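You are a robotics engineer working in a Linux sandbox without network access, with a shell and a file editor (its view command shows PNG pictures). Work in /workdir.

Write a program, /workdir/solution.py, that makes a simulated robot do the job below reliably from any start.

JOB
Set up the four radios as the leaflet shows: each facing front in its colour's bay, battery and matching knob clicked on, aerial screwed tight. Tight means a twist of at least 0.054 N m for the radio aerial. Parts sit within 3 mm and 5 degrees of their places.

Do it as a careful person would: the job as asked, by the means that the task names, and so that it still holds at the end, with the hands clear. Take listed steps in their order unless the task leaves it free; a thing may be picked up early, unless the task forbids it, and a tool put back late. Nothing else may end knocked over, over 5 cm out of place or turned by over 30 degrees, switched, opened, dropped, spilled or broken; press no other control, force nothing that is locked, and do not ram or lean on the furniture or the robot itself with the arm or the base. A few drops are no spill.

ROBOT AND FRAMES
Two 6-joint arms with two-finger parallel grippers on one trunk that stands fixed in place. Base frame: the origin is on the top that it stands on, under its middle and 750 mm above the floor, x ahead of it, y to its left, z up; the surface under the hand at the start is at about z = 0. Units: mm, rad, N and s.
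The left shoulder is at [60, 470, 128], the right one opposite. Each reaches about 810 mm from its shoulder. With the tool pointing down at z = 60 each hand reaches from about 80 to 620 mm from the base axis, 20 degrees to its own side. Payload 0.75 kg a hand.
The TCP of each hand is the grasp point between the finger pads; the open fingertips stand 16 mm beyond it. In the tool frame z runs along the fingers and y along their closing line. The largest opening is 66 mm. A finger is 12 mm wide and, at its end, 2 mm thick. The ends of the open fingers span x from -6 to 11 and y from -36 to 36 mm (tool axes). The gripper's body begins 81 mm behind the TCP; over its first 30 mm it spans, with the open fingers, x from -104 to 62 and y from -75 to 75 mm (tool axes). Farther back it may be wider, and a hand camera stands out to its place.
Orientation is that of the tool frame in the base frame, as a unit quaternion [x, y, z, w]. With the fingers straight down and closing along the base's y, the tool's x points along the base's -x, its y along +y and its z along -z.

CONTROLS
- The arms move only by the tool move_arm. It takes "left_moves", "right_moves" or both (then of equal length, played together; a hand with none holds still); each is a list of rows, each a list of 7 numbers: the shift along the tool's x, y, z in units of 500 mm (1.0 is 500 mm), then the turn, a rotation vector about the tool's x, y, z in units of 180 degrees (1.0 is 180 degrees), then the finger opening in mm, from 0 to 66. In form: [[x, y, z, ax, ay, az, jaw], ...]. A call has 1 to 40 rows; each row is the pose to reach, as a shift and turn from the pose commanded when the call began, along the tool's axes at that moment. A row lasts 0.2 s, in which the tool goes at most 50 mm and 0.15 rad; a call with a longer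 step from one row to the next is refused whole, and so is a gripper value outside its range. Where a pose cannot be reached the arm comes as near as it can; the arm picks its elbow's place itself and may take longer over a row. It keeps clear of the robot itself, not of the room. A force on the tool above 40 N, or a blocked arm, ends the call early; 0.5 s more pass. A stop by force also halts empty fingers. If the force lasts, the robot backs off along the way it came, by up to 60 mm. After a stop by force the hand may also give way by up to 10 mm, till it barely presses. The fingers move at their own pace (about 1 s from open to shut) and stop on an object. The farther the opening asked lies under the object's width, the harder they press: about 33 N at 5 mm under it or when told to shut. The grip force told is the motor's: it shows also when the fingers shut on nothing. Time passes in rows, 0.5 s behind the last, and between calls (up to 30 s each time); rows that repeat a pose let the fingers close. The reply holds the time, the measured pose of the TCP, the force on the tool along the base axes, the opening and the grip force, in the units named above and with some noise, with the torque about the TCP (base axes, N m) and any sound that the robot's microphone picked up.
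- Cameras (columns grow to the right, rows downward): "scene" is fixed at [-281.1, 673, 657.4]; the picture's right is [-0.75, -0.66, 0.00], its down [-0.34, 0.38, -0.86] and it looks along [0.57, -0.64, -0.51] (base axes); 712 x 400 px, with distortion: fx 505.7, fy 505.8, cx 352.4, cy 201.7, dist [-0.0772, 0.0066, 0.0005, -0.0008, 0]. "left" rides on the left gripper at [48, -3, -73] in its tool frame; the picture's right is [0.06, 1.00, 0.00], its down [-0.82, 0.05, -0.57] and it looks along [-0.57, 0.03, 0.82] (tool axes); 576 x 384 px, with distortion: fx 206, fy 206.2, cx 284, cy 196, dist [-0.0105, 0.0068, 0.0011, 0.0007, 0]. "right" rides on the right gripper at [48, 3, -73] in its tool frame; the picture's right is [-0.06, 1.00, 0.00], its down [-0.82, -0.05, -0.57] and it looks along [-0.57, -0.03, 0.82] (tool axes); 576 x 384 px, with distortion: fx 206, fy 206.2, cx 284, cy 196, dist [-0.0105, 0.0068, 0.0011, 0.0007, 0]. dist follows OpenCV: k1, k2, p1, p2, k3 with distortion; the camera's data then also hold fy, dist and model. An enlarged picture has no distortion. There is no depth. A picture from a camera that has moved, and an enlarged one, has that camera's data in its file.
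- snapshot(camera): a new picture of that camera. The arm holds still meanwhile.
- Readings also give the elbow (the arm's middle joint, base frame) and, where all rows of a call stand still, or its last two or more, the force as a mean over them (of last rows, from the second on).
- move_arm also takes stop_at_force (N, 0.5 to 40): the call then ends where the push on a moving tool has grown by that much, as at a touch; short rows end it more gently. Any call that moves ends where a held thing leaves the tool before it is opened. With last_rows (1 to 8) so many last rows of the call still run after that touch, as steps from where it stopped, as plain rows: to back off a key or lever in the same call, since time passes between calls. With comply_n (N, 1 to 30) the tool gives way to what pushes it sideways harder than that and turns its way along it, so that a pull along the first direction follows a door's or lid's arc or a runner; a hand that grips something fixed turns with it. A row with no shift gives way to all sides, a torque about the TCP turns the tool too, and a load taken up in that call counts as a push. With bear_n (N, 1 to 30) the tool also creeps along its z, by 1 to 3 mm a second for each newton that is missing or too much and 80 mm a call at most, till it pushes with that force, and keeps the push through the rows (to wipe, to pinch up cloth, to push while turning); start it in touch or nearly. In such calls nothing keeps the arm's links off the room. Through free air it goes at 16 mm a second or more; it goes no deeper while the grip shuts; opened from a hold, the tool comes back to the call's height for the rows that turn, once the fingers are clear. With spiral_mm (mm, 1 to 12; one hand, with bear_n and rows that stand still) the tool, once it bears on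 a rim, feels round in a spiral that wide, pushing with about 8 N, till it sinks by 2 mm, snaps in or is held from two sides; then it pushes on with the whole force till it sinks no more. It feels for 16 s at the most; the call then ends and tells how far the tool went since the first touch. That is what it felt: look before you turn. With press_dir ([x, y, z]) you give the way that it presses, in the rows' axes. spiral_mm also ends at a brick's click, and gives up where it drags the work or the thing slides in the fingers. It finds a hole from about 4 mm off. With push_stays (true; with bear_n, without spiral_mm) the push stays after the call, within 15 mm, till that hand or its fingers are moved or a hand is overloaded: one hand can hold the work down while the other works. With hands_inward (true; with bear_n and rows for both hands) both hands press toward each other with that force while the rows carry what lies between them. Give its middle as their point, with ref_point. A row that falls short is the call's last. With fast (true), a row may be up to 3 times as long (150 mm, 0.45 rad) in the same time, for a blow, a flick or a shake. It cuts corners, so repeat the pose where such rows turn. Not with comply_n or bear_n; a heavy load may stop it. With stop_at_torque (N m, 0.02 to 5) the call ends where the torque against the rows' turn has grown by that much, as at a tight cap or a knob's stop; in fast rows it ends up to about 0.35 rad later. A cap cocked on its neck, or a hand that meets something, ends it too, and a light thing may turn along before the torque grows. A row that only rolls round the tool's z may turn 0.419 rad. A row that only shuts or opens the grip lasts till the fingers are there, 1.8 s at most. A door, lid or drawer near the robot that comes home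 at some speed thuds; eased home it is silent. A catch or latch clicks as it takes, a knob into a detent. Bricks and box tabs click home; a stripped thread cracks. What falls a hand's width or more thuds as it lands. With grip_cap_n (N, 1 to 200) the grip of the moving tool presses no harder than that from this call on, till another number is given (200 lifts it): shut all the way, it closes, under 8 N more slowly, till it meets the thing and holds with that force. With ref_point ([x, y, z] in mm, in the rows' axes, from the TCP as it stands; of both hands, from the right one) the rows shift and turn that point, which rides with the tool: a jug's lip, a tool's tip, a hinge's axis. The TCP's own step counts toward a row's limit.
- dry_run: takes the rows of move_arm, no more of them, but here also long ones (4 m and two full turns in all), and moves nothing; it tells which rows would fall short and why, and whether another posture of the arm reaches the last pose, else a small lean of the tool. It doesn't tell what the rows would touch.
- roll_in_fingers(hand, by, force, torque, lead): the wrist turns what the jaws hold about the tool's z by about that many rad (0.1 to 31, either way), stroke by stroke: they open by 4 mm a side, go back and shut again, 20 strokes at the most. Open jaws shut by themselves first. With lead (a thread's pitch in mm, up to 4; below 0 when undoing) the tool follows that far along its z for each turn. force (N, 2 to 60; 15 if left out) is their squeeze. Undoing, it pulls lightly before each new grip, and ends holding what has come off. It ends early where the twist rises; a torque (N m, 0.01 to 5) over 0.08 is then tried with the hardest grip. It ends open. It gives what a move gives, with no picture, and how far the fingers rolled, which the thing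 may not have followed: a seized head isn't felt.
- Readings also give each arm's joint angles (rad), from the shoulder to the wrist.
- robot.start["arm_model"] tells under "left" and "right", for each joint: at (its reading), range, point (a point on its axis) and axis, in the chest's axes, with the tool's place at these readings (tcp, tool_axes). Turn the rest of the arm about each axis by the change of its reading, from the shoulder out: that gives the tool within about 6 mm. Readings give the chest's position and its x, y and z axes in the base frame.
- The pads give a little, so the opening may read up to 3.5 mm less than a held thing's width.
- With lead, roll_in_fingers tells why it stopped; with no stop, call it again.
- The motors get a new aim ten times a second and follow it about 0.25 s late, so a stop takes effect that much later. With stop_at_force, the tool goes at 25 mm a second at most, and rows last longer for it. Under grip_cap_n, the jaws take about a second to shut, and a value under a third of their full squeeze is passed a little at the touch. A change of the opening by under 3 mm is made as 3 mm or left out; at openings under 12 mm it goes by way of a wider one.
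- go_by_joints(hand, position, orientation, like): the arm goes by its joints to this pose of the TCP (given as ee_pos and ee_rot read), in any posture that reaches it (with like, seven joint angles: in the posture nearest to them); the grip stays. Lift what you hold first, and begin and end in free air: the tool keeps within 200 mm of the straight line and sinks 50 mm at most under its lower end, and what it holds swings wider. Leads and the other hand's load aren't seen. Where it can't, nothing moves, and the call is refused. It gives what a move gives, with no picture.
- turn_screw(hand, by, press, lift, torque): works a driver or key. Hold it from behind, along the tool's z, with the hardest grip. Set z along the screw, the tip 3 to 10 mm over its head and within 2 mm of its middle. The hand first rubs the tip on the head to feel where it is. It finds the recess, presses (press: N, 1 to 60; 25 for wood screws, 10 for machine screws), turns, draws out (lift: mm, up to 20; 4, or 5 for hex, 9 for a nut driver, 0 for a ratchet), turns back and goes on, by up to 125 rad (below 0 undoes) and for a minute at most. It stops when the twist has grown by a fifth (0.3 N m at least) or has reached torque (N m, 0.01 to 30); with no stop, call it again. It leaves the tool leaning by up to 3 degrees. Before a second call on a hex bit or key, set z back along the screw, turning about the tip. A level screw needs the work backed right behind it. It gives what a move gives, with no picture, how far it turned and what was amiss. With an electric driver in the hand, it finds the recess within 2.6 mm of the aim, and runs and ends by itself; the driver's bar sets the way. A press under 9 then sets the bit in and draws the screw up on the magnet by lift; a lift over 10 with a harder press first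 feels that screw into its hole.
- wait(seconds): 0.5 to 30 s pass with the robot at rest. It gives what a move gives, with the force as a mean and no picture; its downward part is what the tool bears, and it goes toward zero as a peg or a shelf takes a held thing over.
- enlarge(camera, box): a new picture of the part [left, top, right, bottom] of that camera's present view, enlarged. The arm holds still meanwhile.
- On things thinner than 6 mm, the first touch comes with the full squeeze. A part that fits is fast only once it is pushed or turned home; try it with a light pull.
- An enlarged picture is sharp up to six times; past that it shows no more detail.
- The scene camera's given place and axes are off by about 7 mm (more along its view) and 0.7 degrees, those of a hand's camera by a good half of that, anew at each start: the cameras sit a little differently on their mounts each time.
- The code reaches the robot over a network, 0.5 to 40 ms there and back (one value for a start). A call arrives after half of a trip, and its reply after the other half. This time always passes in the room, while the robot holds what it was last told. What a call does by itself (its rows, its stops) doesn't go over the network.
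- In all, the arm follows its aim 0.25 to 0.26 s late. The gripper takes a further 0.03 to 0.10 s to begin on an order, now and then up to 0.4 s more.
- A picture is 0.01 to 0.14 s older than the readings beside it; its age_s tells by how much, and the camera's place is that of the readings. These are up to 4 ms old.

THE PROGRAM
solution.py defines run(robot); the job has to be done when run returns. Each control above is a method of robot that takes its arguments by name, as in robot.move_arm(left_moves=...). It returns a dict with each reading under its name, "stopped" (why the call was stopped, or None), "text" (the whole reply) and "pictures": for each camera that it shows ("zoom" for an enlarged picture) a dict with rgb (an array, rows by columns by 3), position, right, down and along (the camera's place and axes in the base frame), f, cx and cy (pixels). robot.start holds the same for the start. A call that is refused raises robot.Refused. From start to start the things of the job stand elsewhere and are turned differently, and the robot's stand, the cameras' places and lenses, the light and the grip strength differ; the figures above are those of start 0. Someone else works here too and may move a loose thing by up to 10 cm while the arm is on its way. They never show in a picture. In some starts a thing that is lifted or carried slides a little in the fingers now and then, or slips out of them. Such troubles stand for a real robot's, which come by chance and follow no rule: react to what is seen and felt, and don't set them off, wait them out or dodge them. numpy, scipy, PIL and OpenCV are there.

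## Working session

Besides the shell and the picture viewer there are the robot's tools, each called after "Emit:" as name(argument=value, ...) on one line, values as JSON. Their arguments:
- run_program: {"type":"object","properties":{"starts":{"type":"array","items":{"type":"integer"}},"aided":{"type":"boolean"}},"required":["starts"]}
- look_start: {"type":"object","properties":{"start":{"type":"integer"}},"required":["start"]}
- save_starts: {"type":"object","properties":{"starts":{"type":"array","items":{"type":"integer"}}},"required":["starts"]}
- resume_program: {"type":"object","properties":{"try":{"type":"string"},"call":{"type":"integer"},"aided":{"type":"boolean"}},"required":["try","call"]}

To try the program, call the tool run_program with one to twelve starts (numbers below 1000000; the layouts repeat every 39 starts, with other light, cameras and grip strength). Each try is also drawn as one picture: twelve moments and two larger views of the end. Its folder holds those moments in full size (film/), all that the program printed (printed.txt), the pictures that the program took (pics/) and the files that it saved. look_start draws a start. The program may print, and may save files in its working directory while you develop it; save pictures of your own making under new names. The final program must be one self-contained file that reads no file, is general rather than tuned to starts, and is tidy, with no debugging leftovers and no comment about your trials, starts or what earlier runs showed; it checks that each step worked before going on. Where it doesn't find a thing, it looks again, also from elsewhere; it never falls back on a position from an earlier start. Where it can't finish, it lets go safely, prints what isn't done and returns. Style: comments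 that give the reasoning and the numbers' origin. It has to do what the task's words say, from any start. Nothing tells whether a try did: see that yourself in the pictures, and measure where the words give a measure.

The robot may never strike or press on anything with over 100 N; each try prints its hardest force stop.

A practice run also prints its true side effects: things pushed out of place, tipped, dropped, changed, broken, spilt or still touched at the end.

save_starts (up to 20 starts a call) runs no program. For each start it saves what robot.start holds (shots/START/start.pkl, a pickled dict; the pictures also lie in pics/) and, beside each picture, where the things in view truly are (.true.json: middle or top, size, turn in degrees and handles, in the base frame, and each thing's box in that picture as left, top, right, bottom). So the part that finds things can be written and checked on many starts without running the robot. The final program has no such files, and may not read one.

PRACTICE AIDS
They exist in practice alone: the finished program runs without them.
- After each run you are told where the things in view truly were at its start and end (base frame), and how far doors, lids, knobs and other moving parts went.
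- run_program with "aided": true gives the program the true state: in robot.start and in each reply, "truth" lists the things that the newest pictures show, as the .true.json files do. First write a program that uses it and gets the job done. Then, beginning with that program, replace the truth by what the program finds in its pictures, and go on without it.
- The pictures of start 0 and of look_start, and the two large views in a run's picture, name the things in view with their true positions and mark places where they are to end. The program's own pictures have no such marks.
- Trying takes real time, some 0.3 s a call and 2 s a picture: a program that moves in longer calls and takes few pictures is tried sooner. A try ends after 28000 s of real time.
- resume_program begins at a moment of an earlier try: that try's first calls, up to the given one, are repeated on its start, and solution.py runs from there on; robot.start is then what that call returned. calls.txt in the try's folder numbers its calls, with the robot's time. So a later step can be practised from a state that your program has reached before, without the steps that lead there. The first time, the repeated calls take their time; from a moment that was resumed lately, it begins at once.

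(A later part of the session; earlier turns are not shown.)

```bash
cd /workdir; wc -l src/*.py; ls dev; ls runs | tail -20; sed -n 1,330p src/e_job.py
```

```text
   105 src/a_base.py
   315 src/b_arm.py
   184 src/c_shapes.py
   508 src/d_vision.py
   945 src/e_job.py
  2057 total
an4.py
build.sh
cal0.py
cal1.py
cal10.py
cal11.py
cal2.py
cal3.py
cal4.py
cal5.py
cal6.py
cal7.py
cal8.py
cal9.py
calx.pkl
cam_true.pkl
e1.py
e2.py
e3.py
e4.py
e40.py
e41.py
e42.py
e5.py
e6.py
ed.py
events.py
explib.py
fx.py
geo.pkl
ha.py
ha2.py
hook.py
hs.py
ic.py
it.py
it2.py
it3.py
kin.py
lc.py
lib.py
ly1.py
ly2.py
ly3.py
ly4.py
mont.py
pics
pv.py
replay.py
rs.py
sc1.py
sc2.py
sc3.py
sc4.py
sc5.py
show.py
src_027
sum.sh
sv.py
t1.py
t10.py
t2.py
t3.py
t4.py
t5.py
t6.py
t7.py
t8.py
t9.py
tr.py
v1.py
vis.py
x1.py
x10.py
x11.py
x12.py
x13.py
x14.py
x2.py
x3.py
x4.py
x5.py
x6.py
x7.py
x8.py
x9.py
028_start0
029_start0
030_start1
030_start2
030_start3
030_start4
030_start6
030_start7
030_start8
030_start9
031_start1
031_start3
031_start4
031_start9
032_start0
033_start0
034_start1
034_start10
034_start6
034_start9

# ---------------------------------------------------------------- the job

class Fit:
    """How a kind of part is held and where it belongs on the part that carries it."""

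    def __init__(self, centre, off_axis, closing, width, opening, seat, entry, sunk):
        self.centre = np.array(centre, float)   # where the TCP goes, in the part's frame
        self.off_axis = off_axis                # that point's place along the tool's x
        self.closing = closing                  # tool yaws that put the pads on its faces; None if round
        self.width, self.opening = width, opening
        self.seat = seat
        self.entry = entry                      # height over the seat at which it first meets its carrier
        self.sunk = sunk                        # and below which it stands by itself and may be let go

    def grasp(self, yaw):
        return hand_down(self.centre, yaw) @ shift(x=-self.off_axis)

    def fills(self, opening):
        """Is this what shut fingers read on the part? The pads give by up to 3.5 mm."""
        return self.width - 5 < opening < self.width + 2


FITS = {
    # By the tower's front and back, clear of the button on its side.
    'radio': Fit((0, TOWER_Y, 88), PAD_X, (0, math.pi), 21.5, 36, None, CHARGER_TOP - BAY_FLOOR, 3),
    # By its narrow sides, which stay free when it is home.
    'battery': Fit((0, 0, 88), PAD_X, (math.pi / 2, -math.pi / 2), 52, 63, shift(0, 12.0, 6.0), 36, 20),
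    # The fingertips end 3.5 mm over its foot.
    'knob': Fit((0, 0, 19.5), PAD_X, None, 16.5, 28, shift(*SHAFT, TOWER_TOP), SHAFT_TOP - TOWER_TOP, 4.5),
    # Near the wrist's axis, for rolling, and with the fingertips higher than the knob beside it.
    'aerial': Fit((0, 0, 36), 1.0, None, 14, 26, shift(*STUD, TOWER_TOP), STUD_TOP - TOWER_TOP, 4.8),
}


# N m: well over the 0.054 asked for, and under the 0.14 at which the fingers slip on the aerial.
TIGHTEN = 0.08
SLACK = 12.0            # beyond STRETCH, a lean of up to 3 degrees still reaches
THREAD = 6 * math.pi    # the aerial seats after three turns


LEANS = 7 * DEG         # a part that is tilted farther is not taken from straight above

# The hand behind its fingers, in the tool frame: the rail, the camera, the block opposite it, the wrist.
HAND = np.array([(x, y, z) for x in (-24, 24) for y in np.linspace(-75, 75, 11) for z in (-81, -111)]
                + [(x, y, z) for x, z in ((36, -76), (50, -65), (63, -79)) for y in (-12, 12)]
                + [(x, y, z) for x, z in ((-58, -108), (-80, -106), (-104, -105), (-108, -130)) for y in (-24, 0, 24)]
                + [(x, y, z) for x in (-35, 35) for y in (-35, 35) for z in (-150, -190, -230)], float)


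def finger_points(opening):
    corners = finger_corners(opening)
    finger = np.concatenate([corners[:4] + f * (corners[4:] - corners[:4]) for f in np.linspace(0, 1, 9)])
    return np.r_[finger, finger * (1, -1, 1)]


class Hold:
    """A way to take a part that does not stand: grasp is the tool's pose in the part's frame."""

    def __init__(self, arm, grasp, width, opening, gap=0.0, merit=0.0):
        self.arm, self.grasp, self.width, self.opening = arm, grasp, width, opening
        self.gap, self.merit = gap, merit


class Job:
    def __init__(self, robot):
        self.robot = robot
        self.arms = [Arm(robot, 'right'), Arm(robot, 'left')]
        self.charger = Part('charger', CHARGER)
        self.parts = []         # everything whose place is known
        self.fixtures = [Part('feet', FEET, T=np.eye(4)), Part('mast', MAST, T=pose(turn(-19 * DEG * Y), 100 * Z)),
                         Part('leaflet', LEAFLET, T=pose(turn(30 * DEG * Y), TABLE[1, 0] * X))]
        self.active = None      # the one arm that may be away from its resting place

    # ---- looking

    def snapshot(self, arm):
        return View(arm, self.robot.snapshot(camera=arm.side)['pictures'][arm.side])

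    def enlarge(self, arm, box):
        return View(arm, self.robot.enlarge(camera=arm.side, box=[int(v) for v in box])['pictures']['zoom'])

    def zoom(self, arm, points, margin):
        """An enlarged picture that takes in these points and margin mm around them."""
        lens = self.robot.start['pictures'][arm.side]
        size = np.array(lens['rgb'].shape[1::-1])
        seen = apply(inverse(arm.tool @ arm.eye()), points)
        depth = np.maximum(seen[:, 2:], 20)
        pixels = (lens['cx'], lens['cy']) + lens['f'] * seen[:, :2] / depth
        low, high = (pixels - lens['f'] * margin / depth).min(0), (pixels + lens['f'] * margin / depth).max(0)
        half = size / 2 * np.clip(np.max((high - low) / size), 1 / 6, 1)
        middle = np.clip((low + high) / 2, half, size - half)
        return self.enlarge(arm, np.r_[middle - half, middle + half])

    def view_pose(self, arm, target, distance, yaw, pitch=0.0, roll=0.0):
        """Tool pose that puts target into the band of the picture above the fingers."""
        R = hand_down(target, yaw)[:3, :3] @ turn((roll, pitch, 0))
        sight = turn(-6 * DEG * Y) @ Z
        return pose(R, target - R @ (arm.mount[:3, 3] + distance * sight))

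    def look_from(self, arm, T):
        self.travel(arm, T)
        return self.snapshot(arm)

    def check_standing(self, arm, part):
        """Measures a part from where the hand is now. False if it is not about where it was."""
        view = self.zoom(arm, apply(part.T, part.shape.edges[:, :3]), 12)
        yaws = (0,) if part.shape.is_round else (0, -5, 5, -10, 10)
        score, T = max((scan([view], part, part.T @ upright(0, 0, 0, yaw * DEG), lattice(12, 1), self.parts)
                        for yaw in yaws), key=lambda hit: hit[0])
        sighting = Sighting(view, part, T, spread(3, 1.2, 0.3, 4), self.parts)
        # Of a fitted part, which cannot have gone far, a strip may be all that shows.
        if sighting.support < 0.6 or (score < 0.45 and part.home is None):
            return False
        part.T = sighting.T
        return True

    def check_charger(self, arm, x):
        """Measures the charger around the place x on its long axis."""
        view = self.snapshot(arm)
        sighting = Sighting(view, self.charger, self.charger.T, spread(3, 1.2, 0.3, 1), self.parts, (4, 3, 2, 1, 1))
        if sighting.support < 0.55:
            return False
        view = self.zoom(arm, apply(sighting.T, [(x + dx, y, CHARGER_TOP) for dx in (-60, 60) for y in (-50, 50)]), 5)
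        close = Sighting(view, self.charger, sighting.T, spread(1, 0.7, 0.2, 0.3), self.parts, (1.5, 1, 0.7, 0.7))
        self.charger.T = close.T if close.support > 0.55 else sighting.T
        return True

    def check_held(self, arm):
        """Measures how the part sits in the fingers. It can only have slid or swung between the pads."""
        part = arm.held
        if arm.width < 5:
            raise self.dropped(arm)
        # One picture tells a knob's distance only to 2 mm, so its height is mostly kept.
        doubt = spread(2, 0.3, 0.7, 3) if part.name == 'knob' else spread(2, 2, 3, 3)
        swings = (0,) if part.name == 'knob' else (0, -7, 7, -14, 14)
        moves = [pose(turn(swing * DEG * Y), (0, 0, slide)) for swing in swings for slide in range(-6, 28, 3)]
        for _ in range(3):
            view = self.zoom(arm, apply(arm.tool @ part.in_hand, part.shape.edges[:, :3]), 6)
            best = kept = Sighting(view, part, view.tool @ part.in_hand, doubt, self.parts)

            def merit(sighting):
                """A pose far from the last has to fit much better: with half of the part hidden, many fit a little."""
                return sighting.support - (0.25 if np.linalg.norm(sighting.T[:3, 3] - kept.T[:3, 3]) > 4 else 0.05)

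            if kept.support < (0.9 if part.name == 'aerial' else 0.75):
                other = max((Sighting(view, part, view.tool @ move @ part.in_hand, doubt, self.parts)
                             for move in moves + [shift(x=-2.5), shift(x=2.5)]), key=merit)
                best = other if merit(other) > kept.support else kept
            part.in_hand = inverse(view.tool) @ best.T
            if best is kept:
                break
        if best.support < 0.4:
            raise Trouble(f'the {part} cannot be made out in the fingers')

    def dropped(self, arm):
        part = arm.held
        self.hand_off(arm)
        return Lost(part)

    # ---- survey

    def survey_charger(self, arm):
        """Finds the charger and calibrates the arm on it. Gives the sightings."""
        sightings = []

        def sight(view):
            guess = charger_from_labels(view)
            if guess is None and len(sightings) >= 3:
                guess = self.charger.T
            if guess is not None:
                sighting = Sighting(view, self.charger, guess, spread(10, 10, 4, 4), reaches=(5, 4, 3, 2, 1, 1))
                if sighting.support > 0.6:
                    sightings.append(sighting)
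                    if self.charger.T is None:
                        self.charger.T = upright(*sighting.T[:2, 3], 0, yaw_of(sighting.T))
                        self.parts.append(self.charger)
                    calibrate(arm, sightings, [self.charger] if arm is self.arms[0] else [])

        for x, y, yaw in ((255, 150, 180), (170, 150, 180), (340, 150, 180), (250, 60, 90), (250, 60, -90)):
            view = self.look_from(arm, self.view_pose(arm, (x, arm.sign * y, CHARGER_TOP), 340, yaw * DEG))
            if arm.mount_misfit is None:
                fingers = []
                for opening in (24, 66):
                    arm.grip(opening)
                    fingers.append(self.enlarge(arm, (200, 100, 380, 220)))
                calibrate_mount(arm, fingers)
                view.update()
            sight(view)
            if sightings:
                break
        else:
            raise Trouble('the charger was not found')
        # Views along it, from both sides, across it and leaning, so that every joint takes several angles.
        for along, distance, yaw, pitch, roll in ((40, 250, 0, 0, 0), (20, 270, 0, -18, 0), (20, 260, 0, 12, -15),
                                                  (80, 240, 90, 0, 0), (60, 240, 180, 0, 0), (30, 270, 180, 10, 15)):
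            middle, axis = apply(self.charger.T, (0, -8, CHARGER_TOP)), self.charger.T[:3, 0]
            target = middle + along * axis * np.sign(axis @ (arm.chain.shoulder - middle))
            yaw = yaw_of(self.charger.T) + (90 + yaw) * DEG
            sight(self.look_from(arm, self.view_pose(arm, target, distance, yaw, pitch * DEG, roll * DEG)))
        if len(sightings) < 4:
            raise Trouble(f'the {arm.side} arm could not be calibrated')
        return sightings

    @staticmethod
    def room(points, things):
        """The least gap between the points and those of the things that are not in a hand."""
        return min(thing.shape.distance(apply(inverse(thing.T), points)).min() for thing in things if thing.in_hand is None)

    def is_free(self, part, T, gap=4):
        """Could the part be at T without being inside another?"""
        axis = apply(T, np.outer(np.linspace(4, part.shape.height, 6), Z))
        return self.room(axis, [other for other in self.parts if other is not part and other.name != 'board']) > gap

    def level_at(self, points):
        """The height of the table, a board or the charger under each point."""
        points = np.atleast_2d(points)
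        levels = np.zeros(len(points))
        for part in self.parts:
            if part.name in ('board', 'charger'):
                under = part.shape.distance(apply(inverse(part.T), np.c_[points[:, :2], levels * 0 + 4])) < 0
                levels[under] = part.shape.height
        return levels

    def on_board(self, views, part, board):
        """Free places on a board where the part may stand in these views, with their scores, best first."""
        spots = likely_spots(views, part, ground_grid(board.T[:2, 3], 135, BOARD_TOP), 8)
        spots = [spot for spot in spots if self.is_free(part, shift(*spot))][:5 if part.shape.is_round else 3]
        return [hit for hit in search(views, part, spots, self.parts) if self.is_free(part, hit[1])]

    def in_holders(self, views, T):
        """The aerials and batteries that a board at T would hold, each with its best places."""
        found = []
        for x, (name, shape, offset) in itertools.product(RING_X, HOLDERS):
            part = Part(name, shape, T=T @ shift(x + offset[0], RING_Y + offset[1], BOARD_TOP))
            part.buried = HOLDER_HEIGHT
            if self.is_free(part, part.T):
                found.append((part, search(views, part, [part.T[:3, 3]], self.parts, [yaw_of(part.T) / DEG])))
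        return found

    def survey_board(self, arm, sightings):
        """Finds the board on this arm's side and the parts on it, and calibrates the arm on them as well."""
        views, found, board = [], [], Part('board', BOARD)

        def add(part, hits):
            # A knob is so small that a corner of the radio of its colour scores nearly 0.5 too.
            if hits and hits[0][0] > (0.6 if part.name == 'knob' else 0.45):
                part.T = hits[0][1]
                found.append(part)
                self.parts.append(part)

        for stations in (((215, 310, 180), (340, 310, 180), (290, 240, 90), (290, 380, 90)),
                         ((180, 220, 150), (380, 220, 210), (180, 400, 210), (380, 400, 150))):
            views += [self.look_from(arm, self.view_pose(arm, (x, arm.sign * y, 40), 310, arm.sign * yaw * DEG))
                      for x, y, yaw in stations]
            if board.T is None:
                T = board_outline(views, (280, arm.sign * 310))
                if T is None:
                    continue
                board.T = max((T, T @ upright(0, 0, 0, math.pi)),
                              key=lambda T: sum(hits[0][0] for _, hits in self.in_holders(views, T)))
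                self.parts.append(board)
                self.fixtures.append(Part('holders', SOCKETS, T=board.T))
            for part, hits in self.in_holders(views, board.T):
                add(part, hits)
            for part in self.missing():
                if part.colour:
                    add(part, self.on_board(views, part, board))
            for reaches in ((4, 3, 2, 1.5), (2, 1.5, 1)):
                more = [Sighting(view, part, part.T, spread(3, 2, 0.7, 3), self.parts, reaches)
                        for view in views for part in found]
                movable = found + ([self.charger] if arm is self.arms[0] else [])
                calibrate(arm, sightings + [s for s in more if s.support > 0.6], movable)
            if len(found) >= 8:
                break

    def missing(self):
        """Those of the sixteen parts whose place is not known."""
        parts = []
        for name, shape in (('radio', RADIO), ('battery', BATTERY), ('knob', KNOB), ('aerial', AERIAL)):
            known = [part.colour for part in self.parts if part.name == name]
            if shape.tint is None:
                parts += [Part(name, shape, colour) for colour in COLOURS if colour not in known]
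            else:
                parts += [Part(name, shape) for _ in COLOURS[len(known):]]
        return parts

    # ---- looking again

    def stations(self, target, distance, pitch):
        """Sends the nearer hand to look at target from four sides, as far as there is room for it."""
        arm = self.arms[int(target[1] > 0)]
        arm.jaw = 66.0 if arm.held is None else arm.jaw
        for bearing in (180, 90, 0, -90):
            poses = (self.view_pose(arm, target, distance, (bearing + aside) * DEG, (pitch - more) * DEG)
                     for more in (0, 15) for aside in (0, 25, -25))
            for T in poses:
                if arm.reaches(T) and self.clearance(T, 66) > 20 and self.is_allowed(arm, T, 66):
                    self.travel(arm, T)
                    yield arm
                    break

    def likely_poses(self, views, part, middle):
        """Poses within 150 mm of middle in which the part may rest, at different places, best first."""
        step = 3 if part.name == 'knob' else 5
        maps, hits = [EdgeMap(view, part, self.parts, 0.6 * step) for view in views], []
        for tile in lattice(120, 60) + (*middle, 0):
            if np.any(np.abs(tile[:2] - np.clip(tile[:2], *TABLE)) > 10):
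                continue
            if np.max(tint_map(views, part.tint, ground_grid(tile, 36, self.level_at(tile)[0]), [12 * Z])) < 0.3:
                continue
            slides = lattice(30, step)
            slides[:, 2] = self.level_at(tile + slides)
            slides = np.r_[slides, slides + HOLDER_HEIGHT * Z]
            for ring in attitudes(part):
                hits.append(max((sweep(maps, part, shift(*tile) @ T, slides) for T in ring), key=lambda hit: hit[0]))
        poses = []
        for score, T in sorted(hits, key=lambda hit: -hit[0]):
            if score > 0.35 and all(np.linalg.norm(apply(T - other, part.shape.middle)) > 25 for other in poses):
                poses.append(T)
        return poses

    def find_charger(self):
        for x, y in ((255, 60), (255, -60)):
            for arm in self.stations(np.array([x, y, CHARGER_TOP]), 340, 0):
                view = self.snapshot(arm)
                guess = charger_from_labels(view)
                if guess is not None:
                    self.charger.T = upright(*guess[:2, 3], 0, yaw_of(guess))
                    self.settle(self.charger)
```

```bash
cd /workdir; sed -n 331,660p src/e_job.py
```

```text
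                    if self.check_charger(arm, 0):
                        return self.settle(self.charger)
        raise Trouble('the charger was not found again')

    def find(self, part):
        """Looks for a part that was moved or dropped: around its last place, then all over the table."""
        last = np.clip(part.middle[:2], *TABLE) if part.T is not None else np.array([280, 0])
        places = sorted(itertools.product((90, 300), (-350, -117, 117, 350)), key=lambda p: np.linalg.norm(p - last))

        def possible(T):
            return apply(T, np.concatenate(part.shape.hulls))[:, 2].min() > -5 and self.is_free(part, T, -3)

        for x, y in [last] + places:
            views = [self.snapshot(arm) for arm in self.stations(np.array([max(x, 90), y, 30]), 310, 0)]
            poses = [T for T in self.likely_poses(views, part, (x, y)) if self.is_free(part, T, -6)] if views else []
            for T in poses[:3]:
                middle = apply(T, part.shape.middle)
                close = [self.zoom(arm, [middle], 30 + part.shape.height / 3) for arm in self.stations(middle, 240, -15)]
                if close:
                    merit, T = identify(close, part, middle, self.level_at(middle)[0], self.parts, possible)
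                    if merit > 0.63:    # the part itself gets 0.7 or more, other things less than 0.6
                        return self.take_as(part, T)
        raise Trouble(f'the {part} was not found')

    def take_as(self, part, T):
        """Notes where a part was found. One that stands is on a level surface, or in a holder."""
        part.T, part.buried = T, 0.0
        if tilt_of(T) < LEANS:
            level = self.level_at(T[:3, 3])[0]
            part.T = upright(*T[:2, 3], level if T[2, 3] < level + 7 else T[2, 3], yaw_of(T))
            if self.room(apply(part.T, [5 * Z]), self.fixtures) < -3:
                part.buried = HOLDER_HEIGHT

    # ---- moving about

    def raised(self, arm, T):
        """The tool pose T, or so much higher that the fingers and what they hold pass over everything."""
        tops = [apply(part.T, np.concatenate(part.shape.hulls))[:, 2].max() for part in self.parts if part.in_hand is None]
        safe = max(tops + [BOARD_TOP + RADIO.height]) + 22      # the tool may sag by 10 mm on the way
        points = [FINGERTIP * Z] if arm.held is None else apply(arm.held.in_hand, np.concatenate(arm.held.shape.hulls))
        return shift(z=max(0.0, safe - apply(T, points)[:, 2].min())) @ T

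    @staticmethod
    def from_body(arm, point):
        """The level way to a point from the mast or the arm's own foot, whichever is nearer."""
        return min((point * (1, 1, 0), (point - arm.chain.shoulder) * (1, 1, 0)), key=np.linalg.norm)

    def is_allowed(self, arm, T, opening):
        """The robot stops a hand that nears its body; within 230 mm of that it is asked beforehand."""
        if min(np.linalg.norm(self.from_body(arm, apply(T, -back * Z))) for back in (0, WRIST)) > 230:
            return True
        self.use(arm)
        return arm.may_go(T, opening)

    def move(self, arm, T, pace=35.0):
        for attempt in range(3):
            if attempt:
                # The robot has kept the hand off its body, and from there only lets it move away.
                away = unit(self.from_body(arm, apply(arm.tool, -90 * Z)))
                arm.move(shift(*15 * attempt * away + 8 * Z) @ arm.tool, 10)
            if arm.move(T, pace):
                return
            if arm.held is not None and 'left the tool' in arm.reply['text']:
                raise self.dropped(arm)
            if arm.reply['stopped']:
                break
            if np.linalg.norm(arm.miss(arm.leaned(T))[:3]) < 12:
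                return
        raise Trouble(f'the {arm.side} arm was stopped on its way')

    def rise(self, arm):
        above = self.raised(arm, arm.tool)
        if above[2, 3] - arm.tool[2, 3] > 10:
            self.move(arm, above, 20)

    def rest(self, arm):
        self.rise(arm)
        self.move(arm, hand_down((280, arm.sign * 430, 290), math.pi))

    def use(self, arm):
        """Sends the other arm out of this one's way."""
        if self.active not in (None, arm):
            self.rest(self.active)
        self.active = arm

    def travel(self, arm, T):
        """Up, across over everything, and down to T."""
        self.use(arm)
        self.rise(arm)
        above = self.raised(arm, T)
        if arm.held is not None and above[2, 3] - arm.tool[2, 3] > 35:
            self.move(arm, shift(z=above[2, 3] - arm.tool[2, 3]) @ arm.tool, 20)    # room to swing it upright
        self.move(arm, above)
        if above[2, 3] - T[2, 3] > 1:
            self.move(arm, T, 20)

    def clearance(self, T, opening, part=None, level=0.0):
        """The least gap between the hand at T, or on its way down there, and the things around. The
        fingers may come near to the part and to the surface, at that level, on which it rests."""
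        things = [thing for thing in self.parts + self.fixtures if thing is not part]
        fingers, hand = (np.concatenate([apply(T, points) + z * Z for z in (0, 25, 50)])
                         for points in (finger_points(opening), HAND))
        return min(self.room(fingers, [thing for thing in things if thing.shape.height > level + 3]),
                   self.room(hand, things), hand[:, 2].min())

    def grasps(self, part, T, goal=None, slack=0.0):
        """The ways to hold the part at T and, without letting go, at goal: (merit, arm, tool pose in the
        part's frame). Room for the fingers counts most, then a bent arm and an unwound wrist."""
        fit, ways = FITS[part.name], []
        for arm, yaw in itertools.product(self.arms, fit.closing or np.arange(0, 360, 15) * DEG):
            grasp = fit.grasp(yaw)
            tools = [T @ grasp] + ([] if goal is None else [shift(z=5) @ goal @ grasp])
            far = max(arm.stretch(tool) for tool in tools)
            # A round part may arrive at any yaw.
            rolls = [abs(arm.roll_at(tool)) for tool in tools[:1 if part.shape.is_round else 2]]
            if far < STRETCH + slack and max(rolls) < ROLL_LIMIT:
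                merit = min(self.clearance(tools[0], fit.opening, part, T[2, 3]), 12) - 0.5 * rolls[0] - far / 100
                # A battery's pocket shows only to a camera behind the radio.
                ways.append((merit + 2 * (part.name == 'battery' and yaw > 0), arm, grasp))
        ways.sort(key=lambda way: -way[0])
        while T is part.T and ways and not self.is_allowed(ways[0][1], T @ ways[0][2], fit.opening):
            ways.pop(0)
        return ways

    # ---- taking and putting

    def seat_of(self, part, carrier):
        if part.name == 'radio':
            return carrier.T @ shift(BAY_X[COLOURS.index(part.colour)], BAY_Y, BAY_FLOOR)
        return carrier.T @ FITS[part.name].seat

    def pick(self, arm, part, grasp):
        """Takes the part a little way up. False if it slid in the fingers and was set back."""
        fit = FITS[part.name]
        over = part.shape.height - (fit.centre[2] - FINGERTIP)      # lifts the fingertips to its top
        arm.jaw = 66.0
        self.travel(arm, shift(z=over + 22) @ part.T @ grasp)
        if not self.check_standing(arm, part):
            raise Lost(part)
        arm.grip(fit.opening)
        place = self.levelled(part.T)
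        T = place @ grasp
        self.move(arm, shift(z=over + 8) @ T, 10)
        arm.nudge(arm.leaned(shift(z=over + 4) @ T))
        self.move(arm, shift(z=9) @ T, 10)
        arm.glide(T)
        arm.grip(0)
        if not fit.fills(arm.width):
            arm.grip(fit.opening)
            raise Lost(part)
        buried = part.buried
        self.take_up(arm, part, grasp)
        depth = arm.tip()[2]
        self.move(arm, shift(z=HOLDER_HEIGHT + 8) @ arm.tool, 6)
        self.check_held(arm)
        # It is set back if little of it is left between the pads; into a holder only if it has not left that.
        if arm.tip()[2] > depth + (11 if buried else 6):
            self.set_down(arm, place, yaw_of(arm.tool))
            part.buried = buried
            return False
        return True

    @staticmethod
    def levelled(T):
        return upright(*T[:3, 3], yaw_of(T))

    @staticmethod
    def take_up(arm, part, grasp):
        """From now on the part counts as held. The pads centre it between them and square it up, but
        leave it free along their faces."""
        off = to_twist(inverse(arm.tool) @ part.T @ grasp) * (1, 0, 1, 0, 1, 0)
        arm.held, part.in_hand, part.buried = part, from_twist(off) @ inverse(grasp), 0.0

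    @staticmethod
    def hand_off(arm):
        """From now on the held part counts as standing where it is."""
        part = arm.held
        part.T, part.in_hand, arm.held = arm.tool @ part.in_hand, None, None

    def withdraw(self, arm, top):
        arm.ease()
        arm.grip(min(66, max(arm.width + 14, 22)))
        self.move(arm, shift(z=top + 22 - apply(arm.tool, arm.tip())[2]) @ arm.tool, 10)
        arm.grip(66)

    def holding_at(self, arm, T, yaw=None):
        """The tool pose that puts the held part at T. A round part is turned to give the tool that yaw."""
        tool = T @ inverse(arm.held.in_hand)
        if yaw is not None:
            tool = T @ upright(0, 0, 0, yaw - yaw_of(tool)) @ inverse(arm.held.in_hand)
        return tool

    def set_down(self, arm, T, yaw=None):
        part = arm.held
        arm.land(self.holding_at(arm, T, yaw))
        self.hand_off(arm)
        self.withdraw(arm, part.T[2, 3] + part.shape.height)
        part.T = shift(*(part.middle - apply(T, part.shape.middle))[:2]) @ T

    def put_aside(self, arm, T):
        part, yaw = arm.held, None
        if part.shape.is_round:
            yaw = yaw_of(T @ next(grasp for _, other, grasp in self.grasps(part, T, slack=SLACK) if other is arm))
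        self.travel(arm, shift(z=22) @ self.holding_at(arm, T, yaw))
        self.check_held(arm)
        self.set_down(arm, T, yaw)

    # ---- parts that have fallen

    def holds(self, part, T, steep=False):
        """The ways to take a part that lies or leans at T, best first: across its level width, the
        fingers tilted along it. If steep, only those from which it can be stood up at once."""
        if part.shape.is_round:
            level = unit(np.cross(Z, T[2, :3])) if abs(T[2, 2]) < 0.95 else None
            acrosses = [level, -level] if level is not None else [turn(Z * a * DEG) @ X for a in range(0, 360, 45)]
            point, width = {'knob': 11, 'aerial': 22}[part.name] * Z, FITS[part.name].width
        else:
            axis = int(abs(T[2, 1]) < abs(T[2, 0]))
            acrosses = [np.eye(3)[axis], -np.eye(3)[axis]]
            point = np.array({'radio': (0, TOWER_Y, 88), 'battery': (0, 0, 78)}[part.name])
            width = {'radio': (48, 21.5), 'battery': (52, 17)}[part.name][axis]
        ground, found = self.level_at(apply(T, point))[0], []
        for across, tilt in itertools.product(acrosses, np.arange(-50, 51, 10) * DEG):
            along = turn(across * tilt) @ unit(T[2, :3] @ across * across - T[2, :3])
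            if steep and -along[2] < math.cos(51 * DEG):
                continue
            R = np.column_stack([np.cross(across, along), across, along])
            for depth, play in itertools.product((3, 7, 12), (7, 14)):
                grasp = pose(R, point) @ shift(-PAD_X, 0, depth - FINGERTIP)
                arms = [arm for arm in self.arms if arm.reaches(T @ grasp)]
                if arms and (depth == 3 or apply(T @ grasp, finger_points(width))[:, 2].min() > ground + 1):
                    gap = self.clearance(T @ grasp, width + play, part, ground)
                    # With the camera on the upper side, the part is seen better.
                    merit = min(gap, 10) + 0.25 * (depth + play) + (T @ grasp)[2, 0]
                    found += [Hold(arm, grasp, width, width + play, gap, merit) for arm in arms]
        return sorted(found, key=lambda hold: -hold.merit)

    def usable(self, part, T, gap, steep=False):
        """Those holds of different attitudes that leave that gap, are allowed and were not tried before."""
        known = list(part.tried)
        for hold in self.holds(part, T, steep):
            R = (T @ hold.grasp)[:3, :3]
            if hold.gap > gap and not any(arm is hold.arm and np.abs(R - other).max() < 0.1 for arm, other in known):
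                known.append((hold.arm, R))
                if self.is_allowed(hold.arm, T @ hold.grasp, hold.opening):
                    yield hold

    def placing(self, part, hold, attitude):
        """Free places at which that hold can put the part down in that attitude."""
        for (x, y), yaw in itertools.product(self.free_spots(part, hold.arm)[:30], range(0, 360, 30)):
            T = upright(x, y, 0, yaw * DEG) @ attitude
            if (hold.arm.reaches(T @ hold.grasp) and self.clearance(T @ hold.grasp, hold.opening, part) > 12
                    and self.room(apply(T, np.concatenate(part.shape.hulls)), self.others(part)) > 12
                    and self.is_allowed(hold.arm, T @ hold.grasp, hold.opening)):
                yield T

    def plan_turn(self, part):
        """A hold and a goal for a fallen part. The hand can tilt by 40 degrees one way and 50 the other,
        just enough to stand it up; where it lies too cramped for that, it is first laid in the open."""
        for hold in itertools.islice(self.usable(part, part.T, 5, steep=True), 8):
            for T in self.placing(part, hold, np.eye(4)):
                return hold, T
        for hold in itertools.islice(self.usable(part, part.T, -3), 8):
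            for side in (90, -90):
                flat = part.shape.resting(turn(hold.grasp[:3, 1] * side * DEG))
                for T in itertools.islice(self.placing(part, hold, flat), 24):
                    if any(self.usable(part, T, 9, steep=True)):
                        return hold, T
        raise Trouble(f'the {part} lies where it cannot be taken')

    def turn_up(self, part):
        """Stands a fallen part up, or lays it where that can be done."""
        hold, goal = self.plan_turn(part)
        arm = hold.arm
        part.tried.append((arm, (part.T @ hold.grasp)[:3, :3]))
        arm.jaw = 66.0
        self.travel(arm, shift(z=45) @ part.T @ hold.grasp @ shift(z=-15))
        view = self.zoom(arm, apply(part.T, part.shape.edges[:, :3]), 15)
        _, T = sweep([EdgeMap(view, part, self.parts, 1.0)], part, part.T, lattice(13.5, 1.5))
        sighting = Sighting(view, part, T, spread(1.5, 1.5, 2, 2), self.parts, (3, 2, 1.2, 0.8, 0.5))
        if sighting.support < 0.5:
            raise Lost(part)
        part.T = sighting.T
        T = part.T @ hold.grasp
        arm.grip(hold.opening)
        self.move(arm, shift(z=25) @ T, 10)
        if part.shape.is_round and apply(T, finger_points(0))[:, 2].min() < self.level_at(part.middle)[0] + 4:
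            arm.land(T)     # the fingertips have to be on the ground to get below its middle
        else:
            arm.glide(T, touch=6)
        arm.grip(0)
        if not hold.width - 6 < arm.width < hold.width + 3:
            self.withdraw(arm, part.middle[2] + 30)
            raise Lost(part)
        self.take_up(arm, part, hold.grasp)
        part.tried.clear()
        self.move(arm, shift(z=25) @ arm.tool, 6)
        self.check_held(arm)
        self.travel(arm, shift(z=22) @ self.holding_at(arm, goal))
        self.check_held(arm)
        self.move(arm, shift(z=14) @ self.holding_at(arm, goal), 8)
        self.set_down(arm, goal)

    # ---- fitting

    def check_carrier(self, arm, part, carrier):
        """Measures the place where the part belongs."""
        if carrier is self.charger or not self.check_standing(arm, carrier):
            # A radio that the held battery hides is taken to be where its bay is.
            if not self.check_charger(arm, BAY_X[COLOURS.index(carrier.colour or part.colour)]):
                raise Lost(self.charger)
            carrier = self.charger
        self.settle(carrier)

    def settle(self, carrier):
        """What is fitted to a part goes where that part goes."""
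        for part in self.parts:
            if part.home is carrier:
                part.T = self.seat_of(part, carrier)
                self.settle(part)

    def front_yaw(self, arm, carrier, tool_pose):
        """A tool yaw with the camera before the radio, as near to square as the wrist allows."""
        yaws = [yaw_of(carrier.T) + angle * DEG for angle in (-90, -110, -70, -130, -50)]
        return next(yaw for yaw in yaws if abs(arm.roll_at(tool_pose(yaw))) < ROLL_LIMIT)

    def insert(self, arm, part, carrier):
        """Sets the held part into or onto its carrier, so far that it stands by itself."""
        fit, yaw = FITS[part.name], None
        if part.shape.is_round:
```

```bash
cd /workdir; sed -n 661,960p src/e_job.py
```

```text
            yaw = self.front_yaw(arm, carrier, lambda yaw: self.holding_at(arm, self.seat_of(part, carrier), yaw))

        def over(height, back=0.0):
            return shift(z=height) @ self.holding_at(arm, self.seat_of(part, carrier) @ shift(y=back), yaw)

        def measure():
            self.check_held(arm)
            self.check_carrier(arm, part, carrier)

        def offset():
            x, y, z = apply(inverse(self.seat_of(part, carrier)) @ arm.tool, arm.tip())
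            return math.hypot(x, y), z

        if part.name == 'battery':
            # It passes the tower with only 2 mm to spare, so it comes down a little behind its place.
            self.travel(arm, over(TOWER_TOP + 6, 6))
            measure()
            self.move(arm, over(fit.entry + 20, 4), 12)
        else:
            self.travel(arm, over(fit.entry + 20))
        measure()
        entered = False
        for spiral in (2, 2, 3, 3, 4, 4):
            if not entered:
                arm.glide(over(fit.entry + 9))
                measure()
                arm.glide(over(fit.entry - 5), touch=5)
            # The arm meets the hole about every other time; from the rim it has to feel for it.
            if entered or offset()[1] > fit.entry - 2.2:
                arm.press(6, 0.6, spiral_mm=spiral)
            if offset()[1] > fit.sunk - 1:
                arm.press(6)
            measure()
            aside, height = offset()
            entered = aside < min(12, 0.6 * fit.width) and height < fit.entry - 1.7
            if entered and height < fit.sunk:
                return
            if not entered:
                self.move(arm, shift(z=fit.entry + 17 - height) @ arm.tool, 8)
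        raise Trouble(f'the {part} did not go into the {carrier}')

    def click_home(self, arm, part):
        """Presses a battery or knob home with the closed fingertips, in which a held one would slide.
        Both snap in at 10 to 14 N."""
        top = apply(part.T, part.shape.height * Z)

        def on_top(yaw):
            return hand_down(top + FINGERTIP * Z, yaw) @ shift(x=-PAD_X)

        T = on_top(self.front_yaw(arm, part.home, on_top))
        self.travel(arm, shift(z=FITS[part.name].sunk + 12) @ T)
        arm.grip(0)
        for force in (22, 26, 30):
            arm.glide(shift(z=-1) @ T, touch=5)
            arm.push(T, force)
            self.move(arm, shift(z=15) @ arm.tool, 10)
            if arm.clicked:
                return self.move(arm, shift(z=15) @ arm.tool, 10)
        raise Trouble(f'the {part} did not click on the {part.home}')

    def centre_on(self, arm, part):
        """Puts the open fingers squarely around a standing aerial: off the wrist's axis it would be swung
        about and roll out of the narrow pads, and lower down the fingertips would meet the knob."""
        if not self.check_standing(arm, part):
            raise Lost(part)
        goal = shift(z=1) @ self.levelled(part.T) @ FITS['aerial'].grasp(yaw_of(arm.tool) - yaw_of(part.T))
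        for _ in range(4):
            miss = arm.miss(goal)
            if math.hypot(*miss[:2]) < 1.0 and abs(miss[2]) < 3.5:
                break
            arm.nudge(arm.leaned(goal))

    def screw(self, arm, part):
        """Stroke by stroke, until the twist stops the wrist and a fresh grip gets no farther."""
        stopped, level = False, arm.tool[2, 3]
        for _ in range(14):
            if FITS['aerial'].fills(arm.width):
                angle = arm.roll(ROLL_LIMIT - arm.q[5], 0.3 if part.turned < THREAD / 2 else 0.15,
                                 stop_at_torque=TIGHTEN)
                part.turned += angle
                before, stopped = stopped, 'torque' in (arm.reply['stopped'] or '') and FITS['aerial'].fills(arm.width)
                if before and stopped and angle < 0.5:
                    break
            arm.ease()
            arm.grip(22)        # 4 mm a side: the fingertips pass between the aerial and the knob
            if arm.q[5] > ROLL_LIMIT - 1:
                if arm.tool[2, 3] < level - 3.5:
                    self.move(arm, shift(z=level - arm.tool[2, 3]) @ arm.tool)
                arm.roll(-ROLL_LIMIT - arm.q[5])
            self.centre_on(arm, part)
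            arm.grip(0)
        else:
            raise Trouble(f'the aerial of the {part.home} does not get tight')
        if part.turned < THREAD - math.pi:
            raise Trouble(f'the aerial of the {part.home} jams in its thread')

    def fit_on(self, arm, part, carrier):
        arm.clicked = False
        self.insert(arm, part, carrier)
        snaps = part.name in ('battery', 'knob')
        if snaps:
            # A battery let go half way would lean and jam. The pads hold to about 20 N.
            yaw = yaw_of(arm.tool) if part.shape.is_round else None
            arm.push(self.holding_at(arm, self.seat_of(part, carrier), yaw), 20)
        top = apply(arm.tool @ part.in_hand, part.shape.height * Z)[2]
        self.hand_off(arm)
        part.home = carrier
        self.settle(carrier)
        if part.name == 'aerial':
            self.screw(arm, part)
        self.withdraw(arm, top)
        part.is_done = arm.clicked if snaps else self.check_standing(arm, part)

    def secure(self, part):
        """Makes a part fast that is on its carrier already, after making sure that it is there."""
        arm = min(self.arms, key=lambda arm: arm.stretch(hand_down(part.middle, 0)) - 60 * (arm is self.active))

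        def holding(yaw):
            return self.levelled(part.T) @ FITS[part.name].grasp(yaw - yaw_of(part.T))

        yaw = self.front_yaw(arm, part if part.name == 'radio' else part.home, holding)
        arm.jaw = 66.0
        self.travel(arm, shift(z=60) @ holding(yaw))
        self.check_carrier(arm, part, part.home)
        if not self.check_standing(arm, part):
            part.home = None
            raise Lost(part)
        if part.name == 'aerial':
            arm.grip(22)
            self.move(arm, shift(z=9) @ holding(yaw), 10)
            self.centre_on(arm, part)
            arm.grip(0)
            self.screw(arm, part)
            self.withdraw(arm, part.T[2, 3] + AERIAL.height)
        elif part.name != 'radio':
            self.click_home(arm, part)
        part.is_done = True

    # ---- planning

    def others(self, part):
        return [thing for thing in self.parts + self.fixtures if thing is not part]

    def free_spots(self, part, arm=None):
        """Places on the table with room around the part, those best for that arm, or for both, first."""
        spots = []
        for x, y in itertools.product(range(100, 401, 15), range(-315, 316, 15)):
            room = self.room([(x, y, 5)], self.others(part)) - (12 if part.shape.is_round else 35)
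            far = max(one.stretch(shift(x, y) @ FITS[part.name].grasp(0)) for one in ([arm] if arm else self.arms))
            if room > 8:
                spots.append((min(room, 60) - 0.3 * max(0, far - (420 if arm else 540)), x, y))
        return [(x, y) for _, x, y in sorted(spots, reverse=True)]

    def plan(self, part, seat):
        """Arm, grasp and goal for the part's next move: its seat if one arm can carry it there, else a
        place on the table from which one can."""
        for slack in (0.0, SLACK):
            ways = self.grasps(part, part.T, seat, slack)
            if ways:
                return *ways[0][1:], seat
            for x, y in self.free_spots(part)[:40]:
                best = None
                for yaw in (0,) if part.shape.is_round else range(0, 360, 45):
                    spot = upright(x, y, 0, yaw * DEG)
                    there, on = self.grasps(part, part.T, spot, slack - 5), self.grasps(part, spot, seat, slack - 5)
                    if there and on and on[0][0] > -3 and (best is None or there[0][0] + on[0][0] > best[0]):
                        best = there[0][0] + on[0][0], *there[0][1:], spot
                if best:
                    return best[1:]
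        raise Trouble(f'the {part} is out of reach')

    def effort(self, part, carrier):
        """How far the nearer arm has to stretch to bring the part to that carrier."""
        tools = [T @ FITS[part.name].grasp(0) for T in (part.T, self.seat_of(part, carrier))]
        far = min(max(arm.stretch(tool) for tool in tools) for arm in self.arms)
        return far ** 2 * (1 if far < STRETCH - 2 else 4)

    def advance(self, part, carrier):
        """Makes the next move that the part needs."""
        if part.home is not None:
            return self.secure(part)
        if tilt_of(part.T) > LEANS or not self.grasps(part, part.T, slack=SLACK):
            return self.turn_up(part)
        seat = self.seat_of(part, carrier)
        arm, grasp, goal = self.plan(part, seat)
        if self.pick(arm, part, grasp):
            if goal is seat:
                self.fit_on(arm, part, carrier)
            else:
                self.put_aside(arm, goal)

    def free_hand(self):
        """After a mishap: sets down what the hand still holds, or opens it, and takes it up."""
        arm = self.active
        if arm.held is not None:
            part = arm.held
            self.rise(arm)
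            self.check_held(arm)
            hold = Hold(arm, inverse(part.in_hand), arm.width, arm.width + 14)
            flats = [part.shape.resting(turn(hold.grasp[:3, 1] * side * DEG)) for side in (90, -90)]
            goal = next((T for attitude in [np.eye(4)] + flats for T in self.placing(part, hold, attitude)), None)
            if goal is None:
                raise Trouble(f'there is no room to put the {part} down')
            self.travel(arm, shift(z=14) @ self.holding_at(arm, goal))
            self.set_down(arm, goal)
        else:
            self.withdraw(arm, arm.tool[2, 3] + 15)

    def install(self, part, carrier):
        """Goes on until the part is fast in its place. After a mishap the hand is freed first, and what
        is lost is looked for."""
        mishaps, lost, busy = [], None, False
        for _ in range(16):
            try:
                if lost is self.charger:
                    self.find_charger()
                    lost = None
                if busy:
                    self.free_hand()
                    busy = False
                if lost is not None and lost.home is None:
                    self.find(lost)
                lost = None
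                self.advance(part, carrier)
                if part.is_done:
                    return
            except (Trouble, self.robot.Refused) as mishap:
                mishaps.append(str(mishap))
                lost, busy = getattr(mishap, 'part', lost), True
                if len(mishaps) > 5 or 'not found' in mishaps[-1]:
                    break
        self.free_hand()
        raise Trouble(mishaps[-1] if mishaps else f'the {part} could not be fitted')

    def pairs(self, name):
        """Which part of this kind goes on which carrier."""
        parts = [part for part in self.parts if part.name == name]
        radios = [part for part in self.parts if part.name == 'radio' and part.is_done]
        if name == 'radio':
            return [(part, self.charger) for part in parts]
        if name == 'knob':
            return [(part, radio) for part in parts for radio in radios if radio.colour == part.colour]
        count = min(len(parts), len(radios))
        return min((list(zip(some, order)) for some in itertools.combinations(parts, count)
                    for order in itertools.permutations(radios, count)),
                   key=lambda pairs: sum(self.effort(*pair) for pair in pairs))

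    def work(self):
        for arm in self.arms:
            self.rest(arm)
        for arm in self.arms:
            self.survey_board(arm, self.survey_charger(arm))
        for part in self.missing():
            try:
                self.find(part)
                self.parts.append(part)
            except Trouble as trouble:
                print(trouble)
        for name in FITS:
            for part, carrier in self.pairs(name):
                try:
                    self.install(part, carrier)
                except Trouble as trouble:
                    print(trouble)
                    if self.active.held is not None:
                        raise

    def run(self):
        try:
            self.work()
        except (Trouble, self.robot.Refused) as trouble:
            print(trouble)
        try:
            if self.active is not None:
                self.rest(self.active)
        except (Trouble, self.robot.Refused) as trouble:
            print(trouble)
        done = {(part.name, part.colour or part.home.colour) for part in self.parts if part.is_done}
        left = [f'{colour} radio' + ('' if name == 'radio' else f"'s {name}")
                for name in FITS for colour in COLOURS if (name, colour) not in done]
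        print('Not done: ' + ', '.join(left) if left else 'All four radios are set up.')


def run(robot):
    Job(robot).run()
```

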